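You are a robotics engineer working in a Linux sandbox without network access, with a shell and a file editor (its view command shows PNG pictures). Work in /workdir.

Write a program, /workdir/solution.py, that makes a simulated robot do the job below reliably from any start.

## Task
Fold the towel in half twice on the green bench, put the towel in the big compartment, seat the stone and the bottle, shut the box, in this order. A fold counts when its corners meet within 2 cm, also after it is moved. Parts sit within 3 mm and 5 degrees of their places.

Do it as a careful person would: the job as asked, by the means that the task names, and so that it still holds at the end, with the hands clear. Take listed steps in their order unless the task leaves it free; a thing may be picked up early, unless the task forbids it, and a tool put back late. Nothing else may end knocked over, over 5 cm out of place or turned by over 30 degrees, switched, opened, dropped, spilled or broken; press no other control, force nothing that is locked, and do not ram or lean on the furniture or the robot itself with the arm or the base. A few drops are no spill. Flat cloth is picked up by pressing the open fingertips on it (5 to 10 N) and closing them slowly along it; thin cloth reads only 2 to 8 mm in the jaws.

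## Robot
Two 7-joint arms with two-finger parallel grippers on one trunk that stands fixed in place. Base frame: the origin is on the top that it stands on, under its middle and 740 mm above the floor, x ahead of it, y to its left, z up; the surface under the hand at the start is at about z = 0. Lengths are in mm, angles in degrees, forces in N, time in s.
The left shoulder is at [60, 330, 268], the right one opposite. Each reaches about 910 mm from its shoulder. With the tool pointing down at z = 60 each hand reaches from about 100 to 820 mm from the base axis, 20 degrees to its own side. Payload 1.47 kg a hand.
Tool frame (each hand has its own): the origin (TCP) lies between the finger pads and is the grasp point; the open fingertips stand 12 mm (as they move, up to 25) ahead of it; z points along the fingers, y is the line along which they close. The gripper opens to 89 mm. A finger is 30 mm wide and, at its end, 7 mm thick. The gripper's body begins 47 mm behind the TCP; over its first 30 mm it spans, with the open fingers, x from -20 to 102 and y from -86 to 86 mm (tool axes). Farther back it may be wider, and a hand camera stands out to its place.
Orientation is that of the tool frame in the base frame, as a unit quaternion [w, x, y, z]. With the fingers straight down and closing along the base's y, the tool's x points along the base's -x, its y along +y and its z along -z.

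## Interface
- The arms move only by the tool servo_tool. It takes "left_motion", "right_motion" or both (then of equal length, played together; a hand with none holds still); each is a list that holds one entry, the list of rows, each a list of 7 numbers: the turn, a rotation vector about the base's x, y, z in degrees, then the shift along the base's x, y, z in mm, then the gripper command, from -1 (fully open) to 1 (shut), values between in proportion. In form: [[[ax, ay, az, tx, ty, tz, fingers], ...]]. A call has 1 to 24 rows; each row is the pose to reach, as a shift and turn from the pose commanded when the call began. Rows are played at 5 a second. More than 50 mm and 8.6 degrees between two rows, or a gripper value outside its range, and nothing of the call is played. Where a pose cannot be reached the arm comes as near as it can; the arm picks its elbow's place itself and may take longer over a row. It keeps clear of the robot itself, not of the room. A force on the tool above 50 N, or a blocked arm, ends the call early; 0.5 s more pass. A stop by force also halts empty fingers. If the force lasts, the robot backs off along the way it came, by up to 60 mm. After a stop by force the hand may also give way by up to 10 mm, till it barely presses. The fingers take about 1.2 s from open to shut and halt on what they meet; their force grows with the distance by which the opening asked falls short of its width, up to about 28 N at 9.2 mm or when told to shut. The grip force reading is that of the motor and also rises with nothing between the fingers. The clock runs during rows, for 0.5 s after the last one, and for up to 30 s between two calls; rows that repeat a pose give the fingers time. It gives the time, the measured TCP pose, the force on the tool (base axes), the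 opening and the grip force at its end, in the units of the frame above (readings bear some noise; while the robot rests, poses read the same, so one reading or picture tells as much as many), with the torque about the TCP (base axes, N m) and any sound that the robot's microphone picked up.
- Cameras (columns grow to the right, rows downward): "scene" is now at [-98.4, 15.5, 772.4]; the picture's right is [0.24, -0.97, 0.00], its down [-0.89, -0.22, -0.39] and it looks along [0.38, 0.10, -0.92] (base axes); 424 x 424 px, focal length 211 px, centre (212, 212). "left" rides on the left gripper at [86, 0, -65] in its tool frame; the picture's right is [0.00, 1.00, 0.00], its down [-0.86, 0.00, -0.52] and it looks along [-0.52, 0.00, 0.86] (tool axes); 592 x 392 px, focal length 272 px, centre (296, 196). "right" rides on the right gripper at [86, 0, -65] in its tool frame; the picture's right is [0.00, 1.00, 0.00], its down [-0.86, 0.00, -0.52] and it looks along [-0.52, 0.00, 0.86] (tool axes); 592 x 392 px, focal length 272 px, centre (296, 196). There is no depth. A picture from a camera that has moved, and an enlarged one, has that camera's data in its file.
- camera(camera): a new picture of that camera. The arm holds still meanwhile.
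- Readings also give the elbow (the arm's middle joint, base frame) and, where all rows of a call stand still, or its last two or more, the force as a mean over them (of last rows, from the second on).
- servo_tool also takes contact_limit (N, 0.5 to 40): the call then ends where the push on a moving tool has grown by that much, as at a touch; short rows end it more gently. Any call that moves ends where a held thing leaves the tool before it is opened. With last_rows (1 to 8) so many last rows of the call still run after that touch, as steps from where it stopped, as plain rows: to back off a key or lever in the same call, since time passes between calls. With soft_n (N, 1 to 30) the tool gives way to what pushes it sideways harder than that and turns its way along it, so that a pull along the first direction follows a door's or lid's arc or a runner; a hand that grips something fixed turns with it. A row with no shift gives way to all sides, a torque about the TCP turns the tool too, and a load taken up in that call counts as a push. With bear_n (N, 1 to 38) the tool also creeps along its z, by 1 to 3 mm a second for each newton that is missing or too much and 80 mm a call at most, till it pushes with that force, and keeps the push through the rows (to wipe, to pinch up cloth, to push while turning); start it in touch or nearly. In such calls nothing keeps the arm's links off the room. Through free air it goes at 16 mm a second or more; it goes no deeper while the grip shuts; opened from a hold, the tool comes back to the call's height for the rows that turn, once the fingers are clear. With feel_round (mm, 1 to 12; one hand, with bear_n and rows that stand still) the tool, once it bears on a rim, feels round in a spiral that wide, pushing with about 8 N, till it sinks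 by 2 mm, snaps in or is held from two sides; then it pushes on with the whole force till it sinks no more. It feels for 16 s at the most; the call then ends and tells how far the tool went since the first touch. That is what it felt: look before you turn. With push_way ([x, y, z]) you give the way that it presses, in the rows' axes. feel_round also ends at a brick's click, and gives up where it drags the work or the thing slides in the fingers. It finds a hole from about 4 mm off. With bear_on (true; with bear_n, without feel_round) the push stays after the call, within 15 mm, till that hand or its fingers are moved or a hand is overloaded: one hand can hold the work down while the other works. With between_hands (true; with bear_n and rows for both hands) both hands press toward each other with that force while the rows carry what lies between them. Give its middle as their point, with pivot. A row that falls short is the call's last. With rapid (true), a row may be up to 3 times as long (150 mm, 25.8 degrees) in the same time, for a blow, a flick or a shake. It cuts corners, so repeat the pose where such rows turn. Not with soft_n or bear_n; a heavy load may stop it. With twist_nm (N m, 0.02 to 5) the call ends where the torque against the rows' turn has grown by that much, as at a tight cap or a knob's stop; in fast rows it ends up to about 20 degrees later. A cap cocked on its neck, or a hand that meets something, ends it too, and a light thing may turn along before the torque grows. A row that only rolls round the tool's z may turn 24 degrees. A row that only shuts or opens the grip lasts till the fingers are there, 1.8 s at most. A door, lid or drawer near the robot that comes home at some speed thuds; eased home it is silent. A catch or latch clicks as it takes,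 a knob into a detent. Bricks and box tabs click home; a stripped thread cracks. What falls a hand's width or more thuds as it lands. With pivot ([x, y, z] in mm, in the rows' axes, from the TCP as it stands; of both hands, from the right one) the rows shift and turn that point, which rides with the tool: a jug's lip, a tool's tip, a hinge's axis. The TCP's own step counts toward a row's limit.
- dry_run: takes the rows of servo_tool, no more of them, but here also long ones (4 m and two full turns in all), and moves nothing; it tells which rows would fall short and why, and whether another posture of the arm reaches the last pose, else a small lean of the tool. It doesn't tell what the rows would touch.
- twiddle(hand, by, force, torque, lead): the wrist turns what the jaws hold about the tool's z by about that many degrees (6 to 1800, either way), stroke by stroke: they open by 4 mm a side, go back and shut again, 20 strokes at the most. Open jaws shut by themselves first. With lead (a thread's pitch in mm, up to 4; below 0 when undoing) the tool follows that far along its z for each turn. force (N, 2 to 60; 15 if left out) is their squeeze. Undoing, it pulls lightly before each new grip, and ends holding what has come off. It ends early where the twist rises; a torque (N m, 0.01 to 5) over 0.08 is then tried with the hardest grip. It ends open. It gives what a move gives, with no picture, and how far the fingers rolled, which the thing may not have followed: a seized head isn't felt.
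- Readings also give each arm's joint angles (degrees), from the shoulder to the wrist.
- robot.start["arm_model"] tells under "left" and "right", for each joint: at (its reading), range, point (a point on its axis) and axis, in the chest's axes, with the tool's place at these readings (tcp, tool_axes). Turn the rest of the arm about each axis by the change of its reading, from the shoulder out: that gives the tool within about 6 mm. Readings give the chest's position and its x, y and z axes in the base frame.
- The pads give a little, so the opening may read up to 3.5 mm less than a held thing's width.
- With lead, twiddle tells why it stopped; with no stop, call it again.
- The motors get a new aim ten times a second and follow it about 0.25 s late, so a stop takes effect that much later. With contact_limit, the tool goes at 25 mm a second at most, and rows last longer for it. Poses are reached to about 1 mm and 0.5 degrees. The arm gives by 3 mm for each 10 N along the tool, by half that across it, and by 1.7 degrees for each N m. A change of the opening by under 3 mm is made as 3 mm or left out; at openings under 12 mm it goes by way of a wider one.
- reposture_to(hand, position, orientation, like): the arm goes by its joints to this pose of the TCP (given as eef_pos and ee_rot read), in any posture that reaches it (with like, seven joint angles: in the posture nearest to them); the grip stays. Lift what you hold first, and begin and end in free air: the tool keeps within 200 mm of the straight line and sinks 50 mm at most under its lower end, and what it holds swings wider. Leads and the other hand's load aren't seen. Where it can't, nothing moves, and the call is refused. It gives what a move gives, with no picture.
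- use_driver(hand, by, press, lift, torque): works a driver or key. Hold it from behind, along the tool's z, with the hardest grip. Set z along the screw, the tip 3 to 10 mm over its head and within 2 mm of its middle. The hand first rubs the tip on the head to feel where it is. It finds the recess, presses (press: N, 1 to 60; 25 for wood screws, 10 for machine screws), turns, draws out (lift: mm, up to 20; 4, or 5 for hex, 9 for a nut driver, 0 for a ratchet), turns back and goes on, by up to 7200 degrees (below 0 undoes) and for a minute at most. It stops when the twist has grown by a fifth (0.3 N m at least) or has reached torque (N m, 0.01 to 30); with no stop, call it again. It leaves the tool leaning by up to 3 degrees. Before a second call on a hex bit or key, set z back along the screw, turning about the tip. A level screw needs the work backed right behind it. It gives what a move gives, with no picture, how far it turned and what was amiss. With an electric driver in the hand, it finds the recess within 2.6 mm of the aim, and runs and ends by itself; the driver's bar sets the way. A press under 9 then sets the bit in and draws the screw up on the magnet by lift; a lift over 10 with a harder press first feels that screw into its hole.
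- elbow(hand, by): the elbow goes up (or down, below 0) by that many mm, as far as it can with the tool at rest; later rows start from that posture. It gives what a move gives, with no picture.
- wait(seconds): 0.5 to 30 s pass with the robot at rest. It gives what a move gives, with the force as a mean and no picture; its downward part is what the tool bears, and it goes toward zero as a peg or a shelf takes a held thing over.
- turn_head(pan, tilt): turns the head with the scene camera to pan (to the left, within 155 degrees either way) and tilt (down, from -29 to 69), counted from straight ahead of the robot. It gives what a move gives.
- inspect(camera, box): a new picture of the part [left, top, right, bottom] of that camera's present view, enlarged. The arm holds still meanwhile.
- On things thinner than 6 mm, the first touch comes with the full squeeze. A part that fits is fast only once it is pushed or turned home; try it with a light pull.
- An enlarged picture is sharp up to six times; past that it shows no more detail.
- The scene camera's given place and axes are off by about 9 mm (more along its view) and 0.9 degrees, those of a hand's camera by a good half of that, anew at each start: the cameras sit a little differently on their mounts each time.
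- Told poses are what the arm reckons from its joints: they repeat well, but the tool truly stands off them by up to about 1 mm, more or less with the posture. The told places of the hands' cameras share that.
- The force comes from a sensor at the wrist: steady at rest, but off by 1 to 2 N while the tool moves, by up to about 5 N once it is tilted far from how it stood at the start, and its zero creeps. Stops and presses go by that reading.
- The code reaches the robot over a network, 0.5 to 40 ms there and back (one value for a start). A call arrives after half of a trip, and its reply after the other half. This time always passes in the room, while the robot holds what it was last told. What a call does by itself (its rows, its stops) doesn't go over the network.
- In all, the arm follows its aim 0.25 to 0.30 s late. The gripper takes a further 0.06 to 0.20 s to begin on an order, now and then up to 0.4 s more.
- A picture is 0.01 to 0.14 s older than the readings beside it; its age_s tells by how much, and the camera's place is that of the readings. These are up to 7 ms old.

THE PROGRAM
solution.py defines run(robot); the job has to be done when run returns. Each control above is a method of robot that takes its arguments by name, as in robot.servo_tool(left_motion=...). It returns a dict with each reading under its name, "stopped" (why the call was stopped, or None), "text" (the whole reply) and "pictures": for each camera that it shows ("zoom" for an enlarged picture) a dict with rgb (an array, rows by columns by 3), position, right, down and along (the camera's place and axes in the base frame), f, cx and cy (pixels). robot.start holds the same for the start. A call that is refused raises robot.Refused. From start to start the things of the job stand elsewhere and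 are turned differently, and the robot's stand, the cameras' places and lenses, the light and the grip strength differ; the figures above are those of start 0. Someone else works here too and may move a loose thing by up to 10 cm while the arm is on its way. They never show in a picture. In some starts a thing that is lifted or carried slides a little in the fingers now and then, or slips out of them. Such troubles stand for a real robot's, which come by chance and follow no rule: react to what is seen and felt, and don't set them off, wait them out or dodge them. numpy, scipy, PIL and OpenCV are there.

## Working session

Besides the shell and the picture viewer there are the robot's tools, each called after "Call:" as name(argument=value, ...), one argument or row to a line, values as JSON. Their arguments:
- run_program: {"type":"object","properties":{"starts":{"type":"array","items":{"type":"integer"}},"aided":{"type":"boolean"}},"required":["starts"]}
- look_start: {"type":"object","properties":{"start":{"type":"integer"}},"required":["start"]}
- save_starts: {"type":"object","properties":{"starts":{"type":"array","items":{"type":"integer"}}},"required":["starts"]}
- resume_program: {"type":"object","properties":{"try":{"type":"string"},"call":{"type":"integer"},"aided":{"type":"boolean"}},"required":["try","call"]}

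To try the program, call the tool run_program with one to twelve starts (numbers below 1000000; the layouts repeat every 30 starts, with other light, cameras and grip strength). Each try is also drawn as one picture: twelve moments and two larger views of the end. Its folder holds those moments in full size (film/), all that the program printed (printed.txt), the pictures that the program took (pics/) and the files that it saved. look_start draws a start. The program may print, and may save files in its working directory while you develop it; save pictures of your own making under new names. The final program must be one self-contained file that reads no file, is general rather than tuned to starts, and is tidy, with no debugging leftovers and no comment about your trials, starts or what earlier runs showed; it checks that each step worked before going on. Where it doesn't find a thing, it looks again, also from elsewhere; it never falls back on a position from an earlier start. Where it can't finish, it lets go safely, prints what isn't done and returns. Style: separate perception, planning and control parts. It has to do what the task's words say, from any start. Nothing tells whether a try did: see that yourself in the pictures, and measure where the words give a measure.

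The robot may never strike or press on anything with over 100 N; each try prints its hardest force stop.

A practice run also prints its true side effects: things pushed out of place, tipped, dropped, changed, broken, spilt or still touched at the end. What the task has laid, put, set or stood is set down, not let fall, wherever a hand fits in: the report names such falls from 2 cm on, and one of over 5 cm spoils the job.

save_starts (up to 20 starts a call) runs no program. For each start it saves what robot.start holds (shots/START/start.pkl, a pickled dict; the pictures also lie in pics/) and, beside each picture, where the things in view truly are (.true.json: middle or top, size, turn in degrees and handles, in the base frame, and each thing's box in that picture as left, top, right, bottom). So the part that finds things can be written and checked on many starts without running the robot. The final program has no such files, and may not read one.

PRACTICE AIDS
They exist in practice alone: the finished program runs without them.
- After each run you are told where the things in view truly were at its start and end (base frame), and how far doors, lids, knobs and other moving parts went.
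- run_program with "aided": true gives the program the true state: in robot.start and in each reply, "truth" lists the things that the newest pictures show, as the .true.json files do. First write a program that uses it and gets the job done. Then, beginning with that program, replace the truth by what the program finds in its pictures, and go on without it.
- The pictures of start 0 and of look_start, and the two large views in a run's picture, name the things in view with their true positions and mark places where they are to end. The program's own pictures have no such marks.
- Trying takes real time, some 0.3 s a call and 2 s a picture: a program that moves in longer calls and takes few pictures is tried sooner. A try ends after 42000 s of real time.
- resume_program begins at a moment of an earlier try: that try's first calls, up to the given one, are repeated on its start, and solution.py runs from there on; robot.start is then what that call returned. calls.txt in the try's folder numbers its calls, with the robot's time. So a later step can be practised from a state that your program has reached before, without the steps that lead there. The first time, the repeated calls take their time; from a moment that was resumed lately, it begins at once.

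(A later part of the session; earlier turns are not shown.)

Call:
run_program(
  starts=[0,1,2,3,4,5,6,7,8,10,12,15],
  aided=true,
)

```text
start 0: the program ran to its end; ended at 427 s after 277 calls; force stops 0; side effects: none; picture: runs/174_start0/film.png
truly, at the start (base frame, mm): towel middle [200.0, 112.0, 16.0], its own corners [[180.0, 106.0, 1.0], [164.0, 37.0, 12.0], [151.0, 84.0, 24.0], [236.0, 231.0, 1.0]], 26% lying open; green bench top [274.0, 112.0, 0.0], turned -90.0 degrees; big compartment top [255.0, -162.0, 6.0], turned -37.0 degrees; cleaning kit box middle [273.0, -138.0, 31.0], turned -37.0 degrees; oilstone middle [38.0, 120.0, 13.0], turned 157.0 degrees; dropper bottle middle [71.0, 542.0, 23.0], turned 163.0 degrees; kit box lid middle [284.0, 424.0, 20.0], turned -29.0 degrees
truly, at the end (base frame, mm): towel middle [267.0, -167.0, 12.0], its own corners [[349.0, -167.0, 20.0], [351.0, -142.0, 7.0], [360.0, -150.0, 21.0], [360.0, -156.0, 20.0]], 27% lying open; green bench top [274.0, 112.0, 0.0], turned -90.0 degrees; big compartment top [255.0, -162.0, 6.0], turned -37.0 degrees; cleaning kit box middle [273.0, -138.0, 31.0], turned -37.0 degrees; oilstone middle [503.0, 573.0, 13.0], turned -68.0 degrees; kit box lid middle [322.0, 595.0, 20.0], turned -89.0 degrees
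!a posture was refused: it |halve|12|shift|flip|17|stow|28|16|min

start 1: the program ran to its end; ended at 375 s after 247 calls; force stops 0; side effects: none; picture: runs/174_start1/film.png
truly, at the start (base frame, mm): towel middle [238.0, -217.0, 16.0], its own corners [[220.0, -220.0, 1.0], [170.0, -253.0, 15.0], [188.0, -258.0, 22.0], [314.0, -128.0, 1.0]], 28% lying open; green bench top [283.0, -219.0, 0.0], turned -91.0 degrees; cleaning kit box middle [173.0, -586.0, 31.0], turned -38.0 degrees; oilstone middle [55.0, -127.0, 13.0], turned 38.0 degrees; kit box lid middle [391.0, 21.0, 20.0], turned 170.0 degrees
truly, at the end (base frame, mm): towel middle [138.0, -606.0, 18.0], its own corners [[245.0, -595.0, 19.0], [161.0, -542.0, 16.0], [230.0, -596.0, 8.0], [238.0, -604.0, 14.0]], 25% lying open; green bench top [283.0, -219.0, 0.0], turned -91.0 degrees; big compartment top [154.0, -611.0, 6.0], turned -38.0 degrees; cleaning kit box middle [173.0, -586.0, 31.0], turned -38.0 degrees; oilstone middle [55.0, -127.0, 13.0], turned 38.0 degrees; dropper bottle middle [93.0, -24.0, 23.0], turned -137.0 degrees; kit box lid middle [457.0, -689.0, 20.0], turned 95.0 degrees
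halve|23|flip|16|stow|99|15|min

start 2: the program ran to its end; ended at 441 s after 288 calls; force stops 0; side effects: none; picture: runs/174_start2/film.png
truly, at the start (base frame, mm): towel middle [263.0, -210.0, 16.0], its own corners [[285.0, -199.0, 1.0], [306.0, -176.0, 23.0], [284.0, -136.0, 14.0], [218.0, -295.0, 1.0]], 28% lying open; green bench top [126.0, -187.0, 0.0], turned 89.0 degrees; big compartment top [328.0, 191.0, 6.0], turned 164.0 degrees; cleaning kit box middle [320.0, 162.0, 31.0], turned 164.0 degrees; oilstone middle [425.0, -170.0, 13.0], turned -143.0 degrees; dropper bottle middle [346.0, -352.0, 23.0], turned -98.0 degrees; kit box lid middle [41.0, -532.0, 20.0], turned 89.0 degrees
truly, at the end (base frame, mm): towel middle [317.0, 195.0, 17.0], its own corners [[319.0, 196.0, 7.0], [392.0, 219.0, 17.0], [395.0, 174.0, 20.0], [384.0, 264.0, 35.0]], 22% lying open; green bench top [126.0, -187.0, 0.0], turned 89.0 degrees; big compartment top [328.0, 191.0, 6.0], turned 164.0 degrees; cleaning kit box middle [320.0, 162.0, 31.0], turned 164.0 degrees; oilstone middle [259.0, -677.0, 13.0], turned 82.0 degrees; dropper bottle middle [364.0, -675.0, 23.0], turned 82.0 degrees; kit box lid middle [41.0, -532.0, 20.0], turned 89.0 degrees
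shift|halve|98|flip|96|stow|98|18|min

start 3: the program ran to its end; ended at 649 s after 374 calls; force stops 0; side effects: none; picture: runs/174_start3/film.png
truly, at the start (base frame, mm): towel middle [317.0, -187.0, 16.0], its own corners [[339.0, -185.0, 1.0], [356.0, -121.0, 7.0], [337.0, -122.0, 7.0], [261.0, -284.0, 1.0]], 29% lying open; green bench top [196.0, -212.0, 0.0], turned 95.0 degrees; big compartment top [252.0, 51.0, 6.0], turned -15.0 degrees; cleaning kit box middle [260.0, 81.0, 31.0], turned -15.0 degrees; oilstone middle [355.0, -324.0, 13.0], turned -89.0 degrees; dropper bottle middle [453.0, -502.0, 23.0], turned -139.0 degrees; kit box lid middle [170.0, -620.0, 20.0], turned -135.0 degrees
truly, at the end (base frame, mm): towel middle [369.0, -273.0, 3.0], its own corners [[452.0, -414.0, 3.0], [456.0, -419.0, 2.0], [433.0, -114.0, 3.0], [424.0, -115.0, 8.0]], 50% lying open; green bench top [196.0, -212.0, 0.0], turned 95.0 degrees; big compartment top [252.0, 51.0, 6.0], turned -15.0 degrees; cleaning kit box middle [260.0, 81.0, 31.0], turned -15.0 degrees; oilstone middle [477.0, -648.0, 13.0], turned -89.0 degrees; dropper bottle middle [370.0, -554.0, 23.0], turned -139.0 degrees; kit box lid middle [170.0, -620.0, 20.0], turned -135.0 degrees
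shift|!second corner of T was not|!second corner of T was not|!second corner of T was not|spread|spread|halve|10|306|26|min

start 4: the program ran to its end; ended at 717 s after 429 calls; force stops 0; side effects: none; picture: runs/174_start4/film.png
truly, at the start (base frame, mm): towel middle [258.0, -100.0, 17.0], its own corners [[274.0, -101.0, 1.0], [311.0, -44.0, 6.0], [302.0, -35.0, 6.0], [199.0, -192.0, 1.0]], 26% lying open; green bench top [172.0, -148.0, 0.0], turned 93.0 degrees; big compartment top [274.0, 177.0, 6.0], turned -132.0 degrees; cleaning kit box middle [297.0, 156.0, 31.0], turned -132.0 degrees; oilstone middle [435.0, -209.0, 13.0], turned 27.0 degrees; dropper bottle middle [230.0, -328.0, 23.0], turned -27.0 degrees; kit box lid middle [255.0, -597.0, 20.0], turned 80.0 degrees
truly, at the end (base frame, mm): towel middle [305.0, -184.0, 3.0], its own corners [[446.0, -288.0, 4.0], [412.0, -302.0, 1.0], [288.0, -22.0, 3.0], [339.0, -11.0, 1.0]], 56% lying open; green bench top [172.0, -148.0, 0.0], turned 93.0 degrees; big compartment top [273.0, 180.0, 6.0], turned -133.0 degrees; cleaning kit box middle [295.0, 159.0, 31.0], turned -133.0 degrees; oilstone middle [-18.0, -622.0, 13.0], turned 117.0 degrees; dropper bottle middle [440.0, -455.0, 23.0], turned 18.0 degrees; kit box lid middle [255.0, -597.0, 20.0], turned 80.0 degrees
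!second corner of T was not|!second corner of T was not|!second corner of T was not|spread|!corner of T was not caught|spread|spread|halve|52|309|30|min

start 5: the program ran to its end; ended at 459 s after 288 calls; force stops 0; side effects: none; picture: runs/174_start5/film.png
truly, at the start (base frame, mm): towel middle [252.0, 42.0, 18.0], its own corners [[270.0, 50.0, 1.0], [282.0, 113.0, 26.0], [289.0, 98.0, 42.0], [212.0, -70.0, 1.0]], 26% lying open; green bench top [150.0, 38.0, 0.0], turned 96.0 degrees; big compartment top [295.0, 355.0, 6.0], turned -2.0 degrees; cleaning kit box middle [296.0, 386.0, 31.0], turned -2.0 degrees; oilstone middle [411.0, -6.0, 13.0], turned 30.0 degrees; dropper bottle middle [412.0, -352.0, 23.0], turned 126.0 degrees; kit box lid middle [335.0, -181.0, 20.0], turned 96.0 degrees
truly, at the end (base frame, mm): towel middle [283.0, 347.0, 19.0], its own corners [[349.0, 408.0, 20.0], [340.0, 315.0, 15.0], [365.0, 403.0, 10.0], [338.0, 420.0, 7.0]], 26% lying open; green bench top [150.0, 38.0, 0.0], turned 96.0 degrees; big compartment top [295.0, 355.0, 6.0], turned -2.0 degrees; cleaning kit box middle [296.0, 386.0, 31.0], turned -2.0 degrees; oilstone middle [-80.0, 504.0, 13.0], turned 166.0 degrees; dropper bottle middle [412.0, -352.0, 23.0], turned 126.0 degrees; kit box lid middle [283.0, -384.0, 20.0], turned 6.0 degrees
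!lid is not in fingers|halve|!no clear way for left arm|shift|flip|32|stow|105|19|min

start 6: the program ran to its end; ended at 390 s after 263 calls; force stops 0; side effects: none; picture: runs/174_start6/film.png
truly, at the start (base frame, mm): towel middle [362.0, -228.0, 15.0], its own corners [[379.0, -208.0, 1.0], [401.0, -161.0, 12.0], [402.0, -211.0, 26.0], [313.0, -344.0, 1.0]], 28% lying open; green bench top [199.0, -209.0, 0.0], turned 96.0 degrees; big compartment top [193.0, 124.0, 6.0], turned -162.0 degrees; cleaning kit box middle [203.0, 95.0, 31.0], turned -162.0 degrees; oilstone middle [477.0, -340.0, 13.0], turned -31.0 degrees; dropper bottle middle [473.0, -469.0, 23.0], turned -20.0 degrees; kit box lid middle [307.0, -517.0, 20.0], turned 172.0 degrees
truly, at the end (base frame, mm): towel middle [195.0, 111.0, 15.0], its own corners [[218.0, 208.0, 26.0], [142.0, 180.0, 7.0], [236.0, 193.0, 25.0], [233.0, 211.0, 16.0]], 28% lying open; green bench top [199.0, -209.0, 0.0], turned 96.0 degrees; big compartment top [193.0, 124.0, 6.0], turned -162.0 degrees; cleaning kit box middle [203.0, 95.0, 31.0], turned -162.0 degrees; oilstone middle [18.0, -584.0, 13.0], turned -31.0 degrees; kit box lid middle [322.0, -635.0, 20.0], turned -83.0 degrees
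!hem of T was lost|halve|21|flip|26|stow|97|18|min

start 7: the program ran to its end; ended at 536 s after 343 calls; force stops 0; side effects: none; picture: runs/174_start7/film.png
truly, at the start (base frame, mm): towel middle [245.0, 151.0, 14.0], its own corners [[224.0, 144.0, 1.0], [199.0, 108.0, 24.0], [198.0, 90.0, 19.0], [312.0, 257.0, 1.0]], 29% lying open; green bench top [304.0, 104.0, 0.0], turned -94.0 degrees; big compartment top [284.0, -271.0, 6.0], turned -39.0 degrees; cleaning kit box middle [303.0, -247.0, 31.0], turned -39.0 degrees; oilstone middle [70.0, 151.0, 13.0], turned 37.0 degrees; kit box lid middle [407.0, 464.0, 20.0], turned -141.0 degrees
truly, at the end (base frame, mm): towel middle [263.0, -278.0, 17.0], its own corners [[345.0, -282.0, 17.0], [365.0, -268.0, 7.0], [357.0, -279.0, 7.0], [297.0, -363.0, 8.0]], 28% lying open; green bench top [304.0, 104.0, 0.0], turned -94.0 degrees; big compartment top [284.0, -271.0, 6.0], turned -39.0 degrees; cleaning kit box middle [303.0, -247.0, 31.0], turned -39.0 degrees; oilstone middle [70.0, 151.0, 13.0], turned 37.0 degrees; dropper bottle middle [163.0, 443.0, 23.0], turned 67.0 degrees; kit box lid middle [491.0, 515.0, 20.0], turned -111.0 degrees
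halve|100|halve|48|!stopped in row 5 (left han|flip|48|stow|117|24|min

start 8: the program ran to its end; ended at 602 s after 390 calls; force stops 0; side effects: none; picture: runs/174_start8/film.png
truly, at the start (base frame, mm): towel middle [220.0, -145.0, 15.0], its own corners [[241.0, -145.0, 1.0], [281.0, -96.0, 4.0], [270.0, -136.0, 23.0], [138.0, -231.0, 1.0]], 28% lying open; green bench top [175.0, -183.0, 0.0], turned 95.0 degrees; big compartment top [188.0, 89.0, 6.0], turned 7.0 degrees; cleaning kit box middle [184.0, 120.0, 31.0], turned 7.0 degrees; oilstone middle [387.0, -29.0, 13.0], turned -171.0 degrees; dropper bottle middle [503.0, -595.0, 23.0], turned -45.0 degrees; kit box lid middle [301.0, -436.0, 20.0], turned 86.0 degrees
truly, at the end (base frame, mm): towel middle [346.0, -213.0, 3.0], its own corners [[393.0, -63.0, 3.0], [435.0, -350.0, 2.0], [428.0, -365.0, 1.0], [409.0, -60.0, 5.0]], 51% lying open; green bench top [175.0, -183.0, 0.0], turned 95.0 degrees; big compartment top [188.0, 89.0, 6.0], turned 7.0 degrees; cleaning kit box middle [184.0, 120.0, 31.0], turned 7.0 degrees; oilstone middle [96.0, -651.0, 13.0], turned -126.0 degrees; dropper bottle middle [503.0, -595.0, 23.0], turned -45.0 degrees; kit box lid middle [308.0, -608.0, 20.0], turned 101.0 degrees
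!a posture was refused: it |shift|halve|116|flip|173|!hem of T was lost|halve|17|306|26|min

start 10: the program ran to its end; ended at 348 s after 231 calls; force stops 0; side effects: none; picture: runs/174_start10/film.png
truly, at the start (base frame, mm): towel middle [313.0, -142.0, 18.0], its own corners [[331.0, -134.0, 1.0], [345.0, -89.0, 25.0], [344.0, -82.0, 29.0], [264.0, -241.0, 1.0]], 26% lying open; green bench top [162.0, -165.0, 0.0], turned 87.0 degrees; big compartment top [221.0, 153.0, 6.0], turned -110.0 degrees; cleaning kit box middle [250.0, 142.0, 31.0], turned -110.0 degrees; oilstone middle [295.0, -299.0, 13.0], turned -113.0 degrees; dropper bottle middle [298.0, -406.0, 23.0], turned -178.0 degrees; kit box lid middle [95.0, -567.0, 20.0], turned -38.0 degrees
truly, at the end (base frame, mm): towel middle [242.0, 160.0, 15.0], its own corners [[310.0, 200.0, 7.0], [307.0, 190.0, 30.0], [297.0, 147.0, 18.0], [288.0, 219.0, 43.0]], 21% lying open; green bench top [162.0, -165.0, 0.0], turned 87.0 degrees; big compartment top [221.0, 153.0, 6.0], turned -110.0 degrees; cleaning kit box middle [250.0, 142.0, 31.0], turned -110.0 degrees; dropper bottle middle [298.0, -406.0, 23.0], turned -178.0 degrees; kit box lid middle [95.0, -567.0, 20.0], turned -38.0 degrees
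halve|68|flip|71|stow|77|16|min

start 12: the program ran to its end; ended at 592 s after 353 calls; force stops 0; side effects: none; picture: runs/174_start12/film.png
truly, at the start (base frame, mm): towel middle [312.0, -173.0, 17.0], its own corners [[333.0, -167.0, 1.0], [371.0, -119.0, 12.0], [370.0, -162.0, 26.0], [246.0, -274.0, 1.0]], 27% lying open; green bench top [161.0, -174.0, 0.0], turned 87.0 degrees; big compartment top [312.0, 158.0, 6.0], turned -18.0 degrees; cleaning kit box middle [322.0, 188.0, 31.0], turned -18.0 degrees; oilstone middle [182.0, -347.0, 13.0], turned 22.0 degrees; dropper bottle middle [434.0, -297.0, 23.0], turned -116.0 degrees; kit box lid middle [151.0, -562.0, 20.0], turned -164.0 degrees
truly, at the end (base frame, mm): towel middle [401.0, -84.0, 16.0], its own corners [[438.0, -134.0, 42.0], [501.0, -127.0, 2.0], [411.0, -68.0, 1.0], [440.0, -104.0, 6.0]], 20% lying open; green bench top [161.0, -174.0, 0.0], turned 87.0 degrees; big compartment top [312.0, 158.0, 6.0], turned -18.0 degrees; cleaning kit box middle [322.0, 188.0, 31.0], turned -18.0 degrees; oilstone middle [182.0, -347.0, 13.0], turned 22.0 degrees; dropper bottle middle [350.0, -495.0, 23.0], turned -26.0 degrees; kit box lid middle [151.0, -562.0, 20.0], turned -164.0 degrees; blue plug middle [477.0, 771.0, 7.0], turned 177.0 degrees
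shift|halve|51|flip|134|spread|!hem of T was lost|!hem of T was lost|!hem of T was lost|!left arm cannot take that |108|25|min

start 15: the program ran to its end; ended at 440 s after 286 calls; force stops 0; side effects: none; picture: runs/174_start15/film.png
truly, at the start (base frame, mm): towel middle [230.0, -130.0, 16.0], its own corners [[249.0, -126.0, 1.0], [281.0, -99.0, 27.0], [282.0, -97.0, 27.0], [157.0, -223.0, 1.0]], 26% lying open; green bench top [156.0, -174.0, 0.0], turned 96.0 degrees; big compartment top [244.0, 143.0, 6.0], turned 128.0 degrees; cleaning kit box middle [220.0, 124.0, 31.0], turned 128.0 degrees; oilstone middle [446.0, -339.0, 13.0], turned -32.0 degrees; dropper bottle middle [192.0, -363.0, 23.0], turned 122.0 degrees; kit box lid middle [327.0, -545.0, 20.0], turned 85.0 degrees
truly, at the end (base frame, mm): towel middle [234.0, 151.0, 15.0], its own corners [[230.0, 66.0, 28.0], [226.0, 72.0, 12.0], [231.0, 65.0, 27.0], [281.0, 107.0, 23.0]], 25% lying open; green bench top [156.0, -174.0, 0.0], turned 96.0 degrees; big compartment top [244.0, 143.0, 6.0], turned 128.0 degrees; cleaning kit box middle [220.0, 124.0, 31.0], turned 128.0 degrees; oilstone middle [69.0, -675.0, 13.0], turned 14.0 degrees; dropper bottle middle [192.0, -363.0, 23.0], turned 122.0 degrees; kit box lid middle [274.0, -614.0, 20.0], turned 100.0 degrees
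shift|halve|15|flip|50|stow|66|17|min
```

```bash
cd /workdir && for s in 0 1 2 3 4 5 6 7 8 10 12 15; do echo "== $s"; grep -E "TOWEL (resting|halved|seen halve)|PEEK (ran|hang)" runs/174_start$s/log.txt | sed -e 's/TOWEL //; s/ [0-9]*s\]/]/' | cut -c1-110 | awk '!/resting/ || c++%2==1' ; done
```

```text
== 0
[126] PEEK hang 3 [ -5.4   0.2 -16.6]
[147] PEEK ran 2 [-14.5  -0.2 -19.4]
[163] resting top 65 [[2,-150,1],[0,150,1],[49,150,55],[43,-126,65]] 80 309
[170] halved top 15 [[1,-150,1],[-7,153,1],[2,152,7],[6,-141,8]] 12 303
[188] seen halve top 15 [[1,-150,1],[-7,153,1],[2,152,7],[6,-141,8]] 12 303
[213] seen halve top 14 [[2,-148,1],[-8,154,1],[0,153,6],[5,-140,8]] 11 302
== 1
[102] PEEK hang 3 [ -7.1  -0.7 -20.2]
[123] PEEK ran 2 [-14.   -0.4 -16. ]
[139] resting top 69 [[3,-150,1],[0,150,1],[49,151,57],[47,-126,69]] 84 310
[146] halved top 22 [[2,-150,1],[-5,153,1],[-2,152,4],[8,-144,22]] 23 304
[163] seen halve top 22 [[2,-150,1],[-5,153,1],[-2,152,4],[8,-144,22]] 23 304
== 2
[147] PEEK hang 3 [ -4.1  -0.1 -16.6]
[168] PEEK ran 2 [-15.3   0.4 -17.3]
[184] resting top 65 [[118,109,1],[-1,-140,1],[53,-153,53],[41,126,65]] 102 280
[191] halved top 29 [[105,115,1],[-11,-138,1],[50,-146,12],[12,130,29]] 98 279
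[207] seen halve top 29 [[105,115,1],[-11,-138,1],[50,-146,12],[12,130,29]] 98 279
== 3
[130] PEEK hang 3 [ -6.8  -0.4 -16.4]
[159] PEEK hang 3 [ -6.8   0.4 -16.4]
[191] PEEK hang 3 [ -6.9   0.4 -16.4]
[314] PEEK hang 3 [ -1.2   0.7 -18.3]
[335] PEEK ran 0 [ -7.   -0.3 -30. ]
[351] resting top 68 [[56,145,66],[0,154,1],[1,-151,3],[42,-125,68]] 87 307
[358] halved top 13 [[1,149,3],[-2,154,2],[-1,-152,3],[8,-152,8]] 10 306
[374] seen halve top 13 [[1,149,3],[-2,154,2],[-1,-152,3],[8,-152,8]] 10 306
== 4
[130] PEEK hang 3 [ -2.5   0.1 -16.2]
[162] PEEK hang 3 [ -2.8   0.2 -15.4]
[191] PEEK hang 3 [ -3.   -0.1 -16. ]
[369] PEEK hang 3 [  0.4   0.4 -22.1]
[390] PEEK ran 0 [-16.2   0.  -16.5]
[406] resting top 71 [[45,155,61],[1,149,4],[67,-144,2],[36,-125,71]] 78 306
[413] halved top 17 [[-30,146,4],[7,150,1],[54,-152,3],[2,-150,1]] 52 309
[429] seen halve top 17 [[-30,146,4],[7,150,1],[54,-152,3],[2,-150,1]] 52 309
== 5
[136] PEEK hang 3 [ -1.1  -0.4 -20.3]
[157] PEEK ran 2 [-10.1   0.2 -29.4]
[173] resting top 69 [[121,103,1],[1,-141,1],[52,-142,66],[41,125,69]] 107 277
[180] halved top 18 [[111,96,1],[1,-145,1],[-3,-148,3],[9,151,4]] 116 299
[200] seen halve top 18 [[111,96,1],[1,-145,1],[-3,-148,3],[9,151,4]] 116 299
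[224] seen halve top 18 [[95,118,1],[-2,-143,1],[-5,-146,3],[7,153,1]] 95 299
== 6
[102] PEEK hang 3 [  3.6  -0.1 -21.6]
[119] PEEK hang 3 [  3.5  -0.  -20.5]
[144] PEEK ran 0 [-15.1   0.3 -32.1]
[160] resting top 74 [[54,149,74],[1,149,2],[52,-151,2],[35,-125,67]] 89 309
[167] halved top 22 [[-12,152,1],[9,155,1],[1,-148,1],[-9,-147,2]] 21 303
[183] seen halve top 22 [[-12,152,1],[9,155,1],[1,-148,1],[-9,-147,2]] 21 303
== 7
[88] PEEK hang 3 [  0.2  -0.  -16.3]
[109] PEEK ran 2 [-15.6   0.3 -16.1]
[125] resting top 65 [[84,-197,1],[-6,89,1],[48,153,53],[35,-126,65]] 108 356
[132] halved top 19 [[90,-194,1],[-18,88,1],[10,154,2],[3,-144,1]] 100 358
[150] seen halve top 19 [[90,-194,1],[-18,88,1],[10,154,2],[3,-144,1]] 100 358
[180] PEEK hang 2 [  5.2   0.2 -19. ]
[201] PEEK ran 1 [-15.1  -0.2 -10.1]
[217] resting top 69 [[4,138,1],[49,152,50],[34,-126,68],[68,-159,1]] 82 315
[224] halved top 16 [[-4,144,1],[-28,144,1],[7,-152,4],[54,-156,1]] 48 311
[242] seen halve top 16 [[-4,144,1],[-28,144,1],[7,-152,4],[54,-156,1]] 48 311
== 8
[140] PEEK hang 3 [ -1.5   0.2 -16.3]
[162] PEEK ran 2 [-20.9   0.6 -17.7]
[178] resting top 65 [[128,95,1],[1,-149,3],[53,-156,60],[38,127,65]] 115 285
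[185] halved top 27 [[120,101,1],[1,-153,2],[-19,-155,1],[12,143,5]] 116 300
[205] seen halve top 27 [[120,101,1],[1,-153,2],[-19,-155,1],[12,143,5]] 116 300
[319] PEEK hang 0 [12.  -7.7 20.4]
[330] PEEK hang 0 [ 11.6 -12.3  16.9]
[351] PEEK ran 1 [ -5.4   0.7 -24.4]
[367] resting top 67 [[31,-126,25],[53,139,67],[-1,152,1],[0,-151,6]] 86 304
[374] halved top 21 [[6,-151,3],[-7,139,2],[2,153,1],[-11,-152,5]] 17 306
[390] seen halve top 21 [[6,-151,3],[-7,139,2],[2,153,1],[-11,-152,5]] 17 306
== 10
[106] PEEK hang 3 [ -4.1   0.2 -16.2]
[127] PEEK ran 2 [-13.6   0.6 -24.4]
[143] resting top 65 [[66,144,1],[0,-147,1],[54,-153,59],[41,126,65]] 79 303
[150] halved top 22 [[50,142,1],[-14,-146,1],[54,-153,5],[-1,131,19]] 68 295
[166] seen halve top 22 [[50,142,1],[-14,-146,1],[54,-153,5],[-1,131,19]] 68 295
== 12
[136] PEEK hang 3 [ -4.    0.  -15.5]
[157] PEEK ran 2 [-16.9  -0.7 -20.4]
[173] resting top 64 [[90,131,1],[0,-143,2],[51,-156,58],[41,126,64]] 80 295
[180] halved top 16 [[60,145,1],[-7,-146,1],[-7,-155,1],[10,141,6]] 51 307
[196] seen halve top 16 [[60,145,1],[-7,-146,1],[-7,-155,1],[10,141,6]] 51 307
[297] PEEK hang 0 [ -2.6  -0.1 -19.1]
[309] PEEK hang 0 [ -2.   -0.2 -19.2]
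[321] PEEK hang 0 [ -1.9  -0.4 -18.9]
== 15
[136] PEEK hang 3 [ -3.3   1.1 -14.9]
[164] PEEK ran 2 [-17.9   0.1 -17.8]
[180] resting top 63 [[4,150,1],[0,-152,1],[49,-158,55],[41,126,63]] 76 316
[187] halved top 22 [[3,151,1],[2,-152,1],[8,-161,3],[2,139,10]] 15 312
[203] seen halve top 22 [[3,151,1],[2,-152,1],[8,-161,3],[2,139,10]] 15 312
```

```bash
cd /workdir && ls runs/174_start2/f*.png | tr '\n' ' '; cat > dev/fs.py <<'EOF'
import sys,glob,cv2,numpy as np
# fs.py "tag:idx,tag:idx" RUN...
rows=[]
for r in sys.argv[2:]:
    row=[]
    for t in sys.argv[1].split(','):
        t,i=(t.split(':')+['0'])[:2]; fs=sorted(glob.glob(f'/workdir/runs/{r}/f[0-9]*_{t}.png'))
        im=cv2.imread(fs[int(i)]) if len(fs)>int(i) else np.zeros((256,256,3),np.uint8)
        if not row: cv2.putText(im,r.replace('start',''),(150,20),0,.6,(0,255,255))
        row.append(im)
    rows.append(np.hstack(row))
k=max(1,7//len(row)); rows+=[0*rows[0]]*(-len(rows)%k)
cv2.imwrite('/workdir/dev/m.png',np.vstack([np.hstack(rows[i:i+k]) for i in range(0,len(rows),k)]))
EOF
python3 dev/fs.py two,lay:0,lay:1,lay:4,lay:5,off:0,off:1 174_start{2,5,8,10,12}
```

```text
runs/174_start2/f01_offer.png runs/174_start2/f02_around.png runs/174_start2/f03_hang.png runs/174_start2/f04_ran.png runs/174_start2/f05_two.png runs/174_start2/f06_lay.png runs/174_start2/f07_lay.png runs/174_start2/f08_lay.png runs/174_start2/f09_lay.png runs/174_start2/f10_lay.png runs/174_start2/f11_lay.png runs/174_start2/f12_off.png runs/174_start2/f13_off.png runs/174_start2/f14_flipped.png runs/174_start2/f15_stowed.png runs/174_start2/film.png 
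```

View /workdir/dev/m.png

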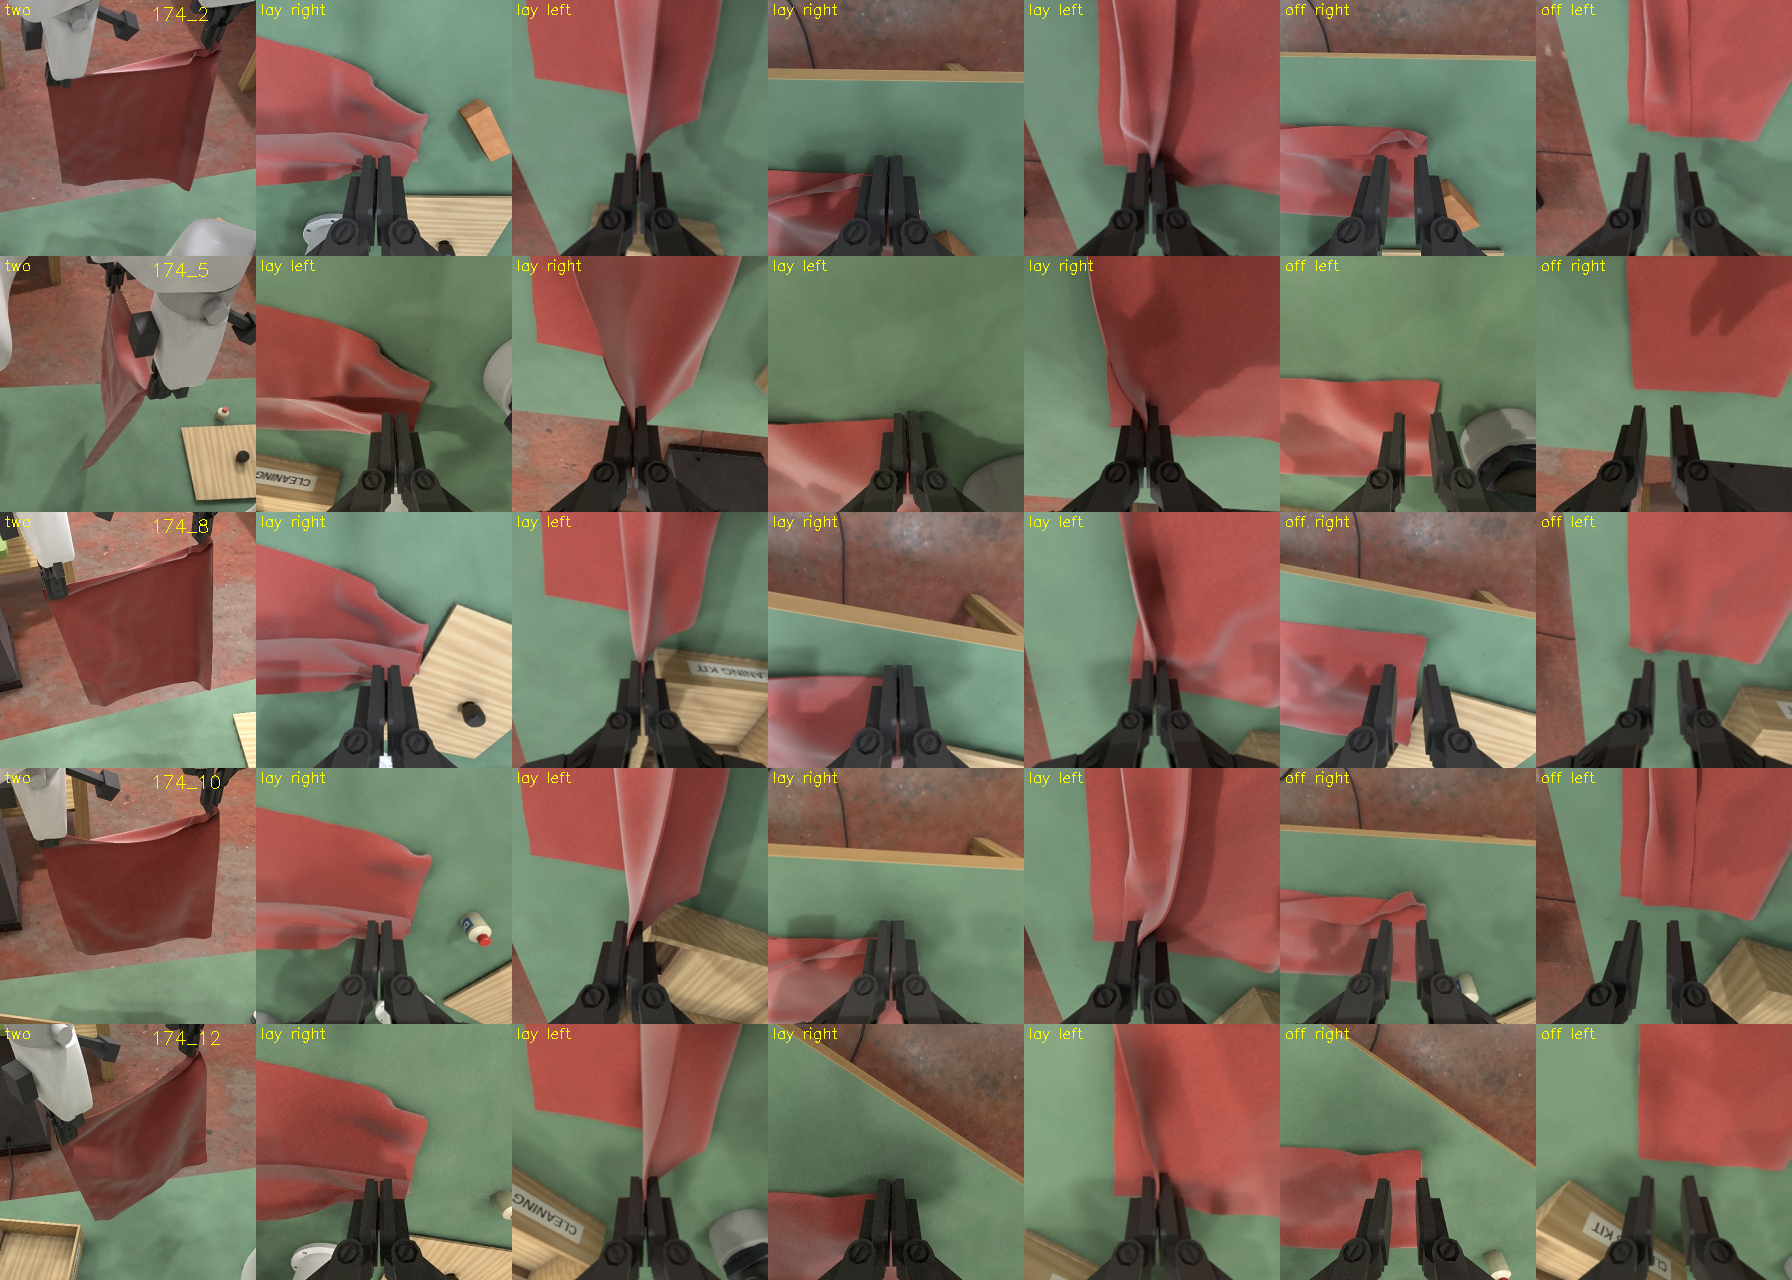

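```bash
cd /workdir && python3 dev/fs.py two,lay:0,lay:1,lay:4,lay:5,off:0,off:1 174_start{0,1,7,4,6}; grep -l -i "stow" dev/e*.py | tr '\n' ' '; grep -n "COMPARTMENT\|BOX_WALL\|BOX_FLOOR" src/a_head.py src/c_edges.py src/g_parts.py | head
```

```text
dev/e37.py dev/e38.py dev/e4.py dev/e6.py src/a_head.py:200:BOX_WALL, BOX_FLOOR, INSERT_TOP = 7.0, 6.0, 20.0
src/a_head.py:201:COMPARTMENT = Rect(np.array([0.0, -31.0]), 0.0, (188.0, 188.0))
src/c_edges.py:249:            edges = edges[box.prism.distance(over_rim) < -BOX_WALL - 3]
```

View /workdir/dev/m.png

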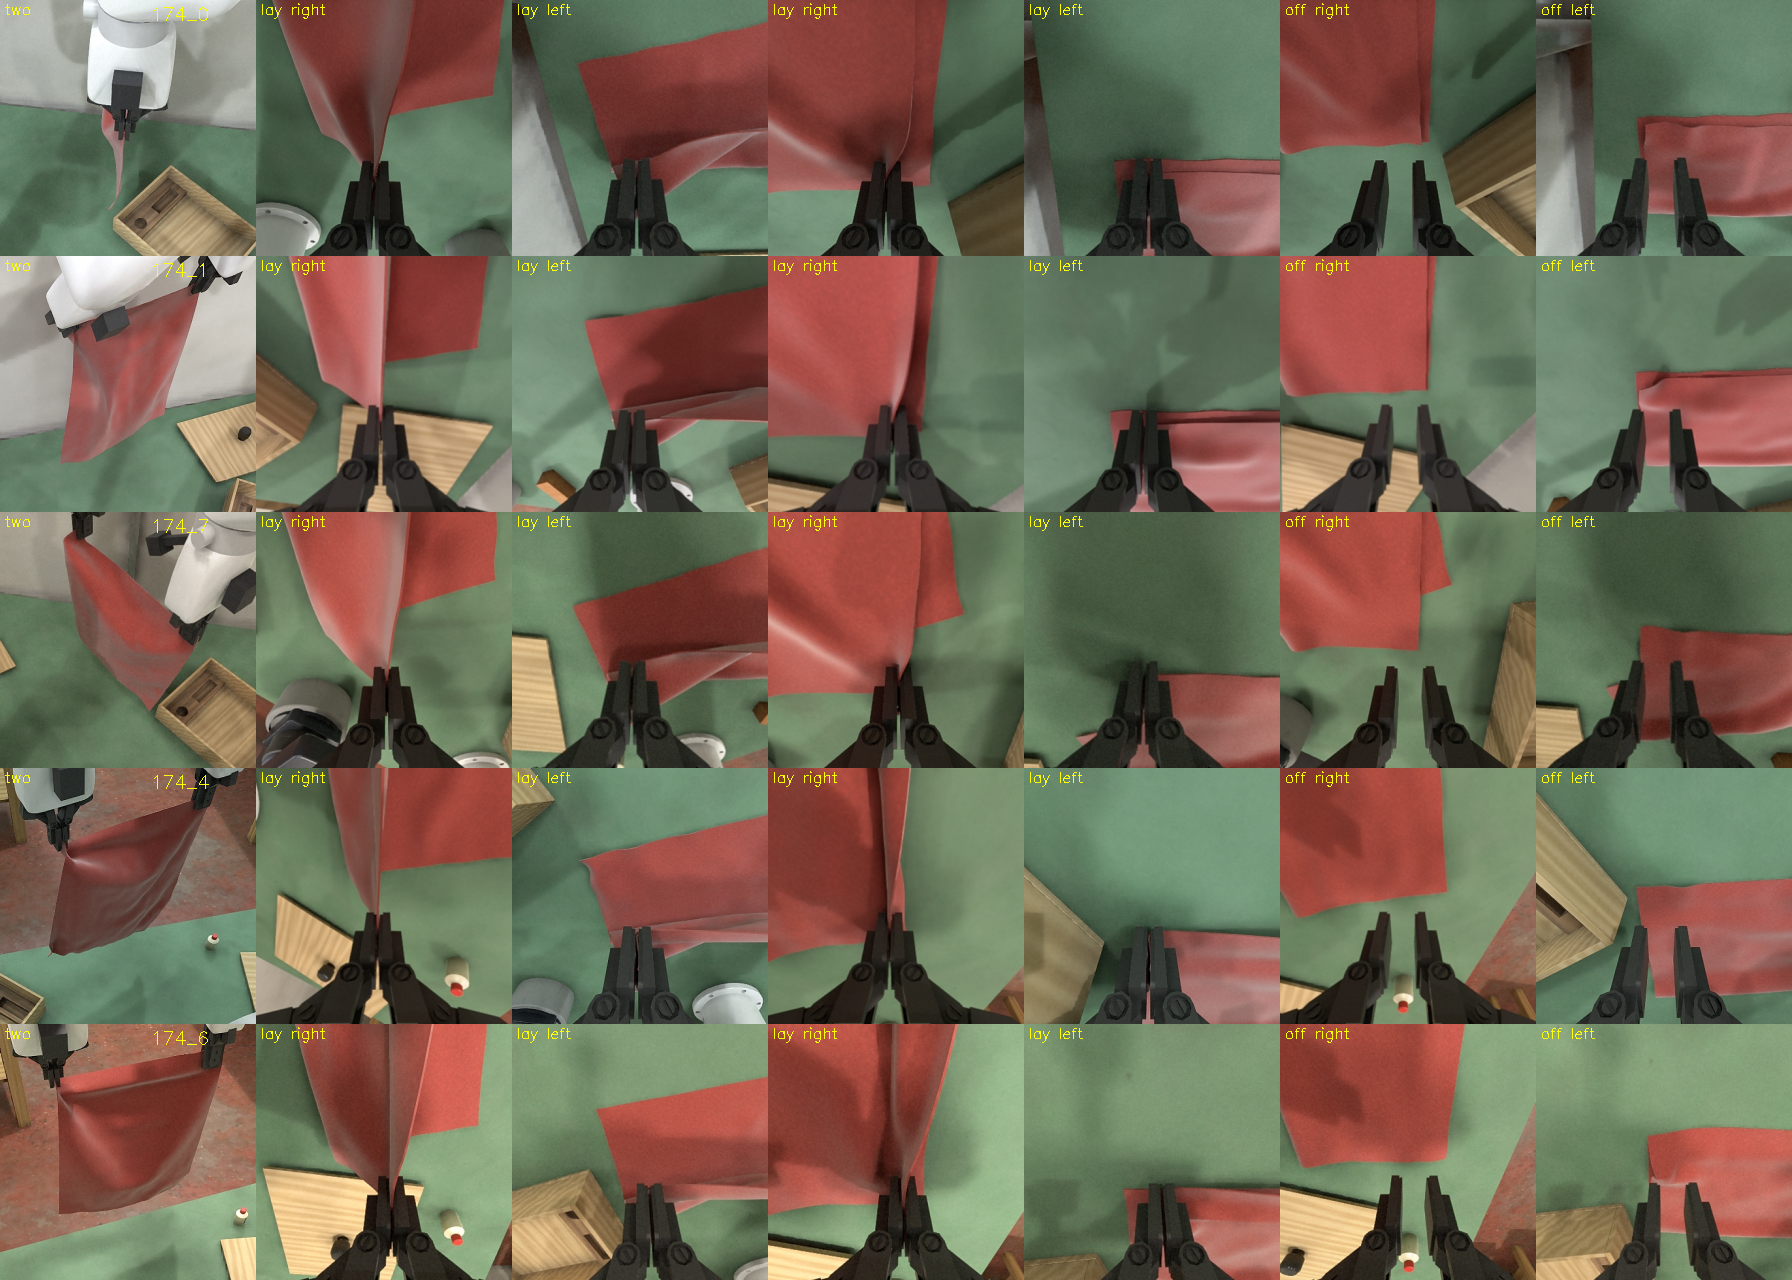

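```bash
cd /workdir && cat > dev/e63.py <<'EOF'
PEEK = False
_way0, _sheet0, _hangs0 = Stroke.way.fget, Stroke.sheet.fget, Meeting.hangs
Stroke.way = property(lambda s: ((-130., 380.),) + _way0(s)[1:] if s.kind == 'halve' else _way0(s))
Stroke.sheet = property(lambda s: Rect(np.array([35., 0]), 0., (300., 300.)) if s.kind == 'halve' else _sheet0(s))
Meeting.hangs = lambda s: [h for h in _hangs0(s) if (h[0][0].hand == s.holder) == (s.flap * SIDES[s.runner] == 1)]
def _h2(f, course, grips):
    arms = f.arms; station = course.station; _S['meeting'] = m = _S['meeting']
    stash(f, course, [grips[j.hand] for j in course.stance])
    f.stance, f.state = course.stance, course.carry[0]
    def span(state, s):
        mid = state[:, :2].mean(0); out = state.copy(); out[:, :2] = mid + unit(state[:, :2] - mid) * s / 2; return out
    f.state = span(f.state, 250)
    arms.move({jaw.hand: jaw.pose(state) for jaw, state in zip(f.stance, f.state)}, step=20.0, settle=4, lenient=True)
    def tension(): d = unit(f.state[0, :2] - f.state[1, :2]); return (arms.force(f.hands[1]) - arms.force(f.hands[0]))[:2] @ d / 2
    t0 = tension(); L = []
    for s in range(252, 290, 2):
        f._play([span(f.state, s)] * 3); L.append(f'{s}:{tension() - t0:.1f}')
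        if tension() - t0 > 2.0: break
    note('SPAN', *L); S = s - 1
    for h in f.hands: t = arms.pose(h); K = KK(); i = norm(K - t.point).argmin(); note('GRIP', h == m.holder, i, t.inward(K[i]) - [0, 0, 24.5])
    f._glide([span(s, S) for s in course.carry[1:]], 28.0, settle=5)
    tw('hang', placed(station, -130)); f.place.overlook(); scene_at(at_height(f.state[:, :2].mean(0), f.state[0, 3] * .6), 220, 'two')
    t_hi, t_lo = course.lay[0][:, 4], course.lay[1][:, 4]
    def st(a, h): s = span(HALVE.state(station, a, h), S); s[:, 4] = [np.interp(a, (-130, -25, 225), v) for v in zip(course.carry[-1][:, 4], t_hi, t_lo)]; return s
    for name, keys, step in (('V0', ((-25, 330), (-25, 300), (225, 115)), 22), ('V1', ((-125, 300), (75, 245), (225, 115)), 22), ('V3', ((-125, 300), (-100, 265), (85, 215), (225, 115)), 22),
                             ('V2', ((-125, 315), (25, 295), (225, 115)), 48)):
        f._glide([st(*keys[0])], 20., settle=6)
        f._glide([st(*k) for k in keys[1:]], step, settle=1)
        K = KK(); K = K[np.argsort(K[:, 2])[:2]]; K = Rect(station[:2], station[2], (0, 0)).inward(K); K = K[np.argsort(-K[:, 1])]
        HIST.append(f'{name} {K.round().astype(int).tolist()}'.replace(', ', ','))
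        snap(m.holder, [100, 0, 492, 392], name)
        f._glide([st(120, 250), st(20, 340)], 30.)
    raise TimeoutError
Folder._halve2 = _h2
Folder.let_go = (lambda f0: lambda s: None if sys.exc_info()[0] is TimeoutError else f0(s))(Folder.let_go)
def _sfa(*a): raise TimeoutError
Folder._spread_from_air = _sfa
EOF
sh dev/b.sh dev/cloth.py dev/e63.py; for s in 3 4; do sh dev/lg.sh 174_start$s "entered|clamp|ran|lost" | head -14; done;  sh dev/lg.sh 174_start12 "entered|clamp|ran|lost|TROUBLE" | tail -12; grep -h "STEER" runs/174*/log.txt | wc -l
```

```text
[123 212s] clamp right 1.6
[132 232s] entered jam 10.4
[136 247s] entered -8 0.88 -4 62 17 5.1
[152 261s] ran -9:15 -7:14 -6:10 -9:11 -11:20 -4:13 -4:11 -6:14
[153 262s] clamp left 0
[161 284s] entered jam 9.9
[164 294s] entered jam 9.9
[168 312s] entered -8 0.88 2 63 18 2.9
[184 326s] ran -3:16 0:16 3:14 4:11 2:12 1:18 6:13 6:10
[185 327s] clamp left 0
[193 348s] entered jam 9.9
[196 357s] entered jam 9.6
[200 376s] entered -8 0.89 3 62 17 6.1
[217 391s] ran -2:17 2:16 5:16 8:12 7:12 6:11 4:10 1:11
[123 213s] clamp right 1.6
[132 234s] entered jam 10.8
[135 239s] entered jam 10.8
[139 244s] entered -8 0.87 3 67 20 4.9
[155 259s] ran -2:24 9:26 22:26 35:24 46:22 55:22 64:20 71:21
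[156 260s] clamp left 2.3
[164 277s] entered jam 10.8
[168 291s] entered -8 0.89 1 68 19 4.9
[184 306s] ran -4:18 1:17 5:17 9:17 13:14 14:10 11:15 13:11
[185 307s] clamp left 0
[193 328s] entered jam 10.1
[196 333s] entered jam 10.4
[200 343s] entered -8 0.85 5 67 20 4.9
[216 357s] ran 0:23 10:24 21:24 32:22 41:21 49:20 56:18 61:18
[157 264s] PEEK ran 2 [-16.9  -0.7 -20.4]
[289 461s] clamp left 1.9
[300 492s] entered -8 0.9 -4 58 28 3.7
[302 493s] lost True -9:13
[302 493s] TROUBLE the hem of the towel was lost
[312 514s] entered -8 0.89 -4 59 28 3.7
[314 515s] lost True -9:13
[314 515s] TROUBLE the hem of the towel was lost
[324 538s] entered -8 0.88 -5 59 28 3.1
[326 540s] lost True -10:13
[326 540s] TROUBLE the hem of the towel was lost
[330 548s] TROUBLE the left arm cannot take that pose
5
```

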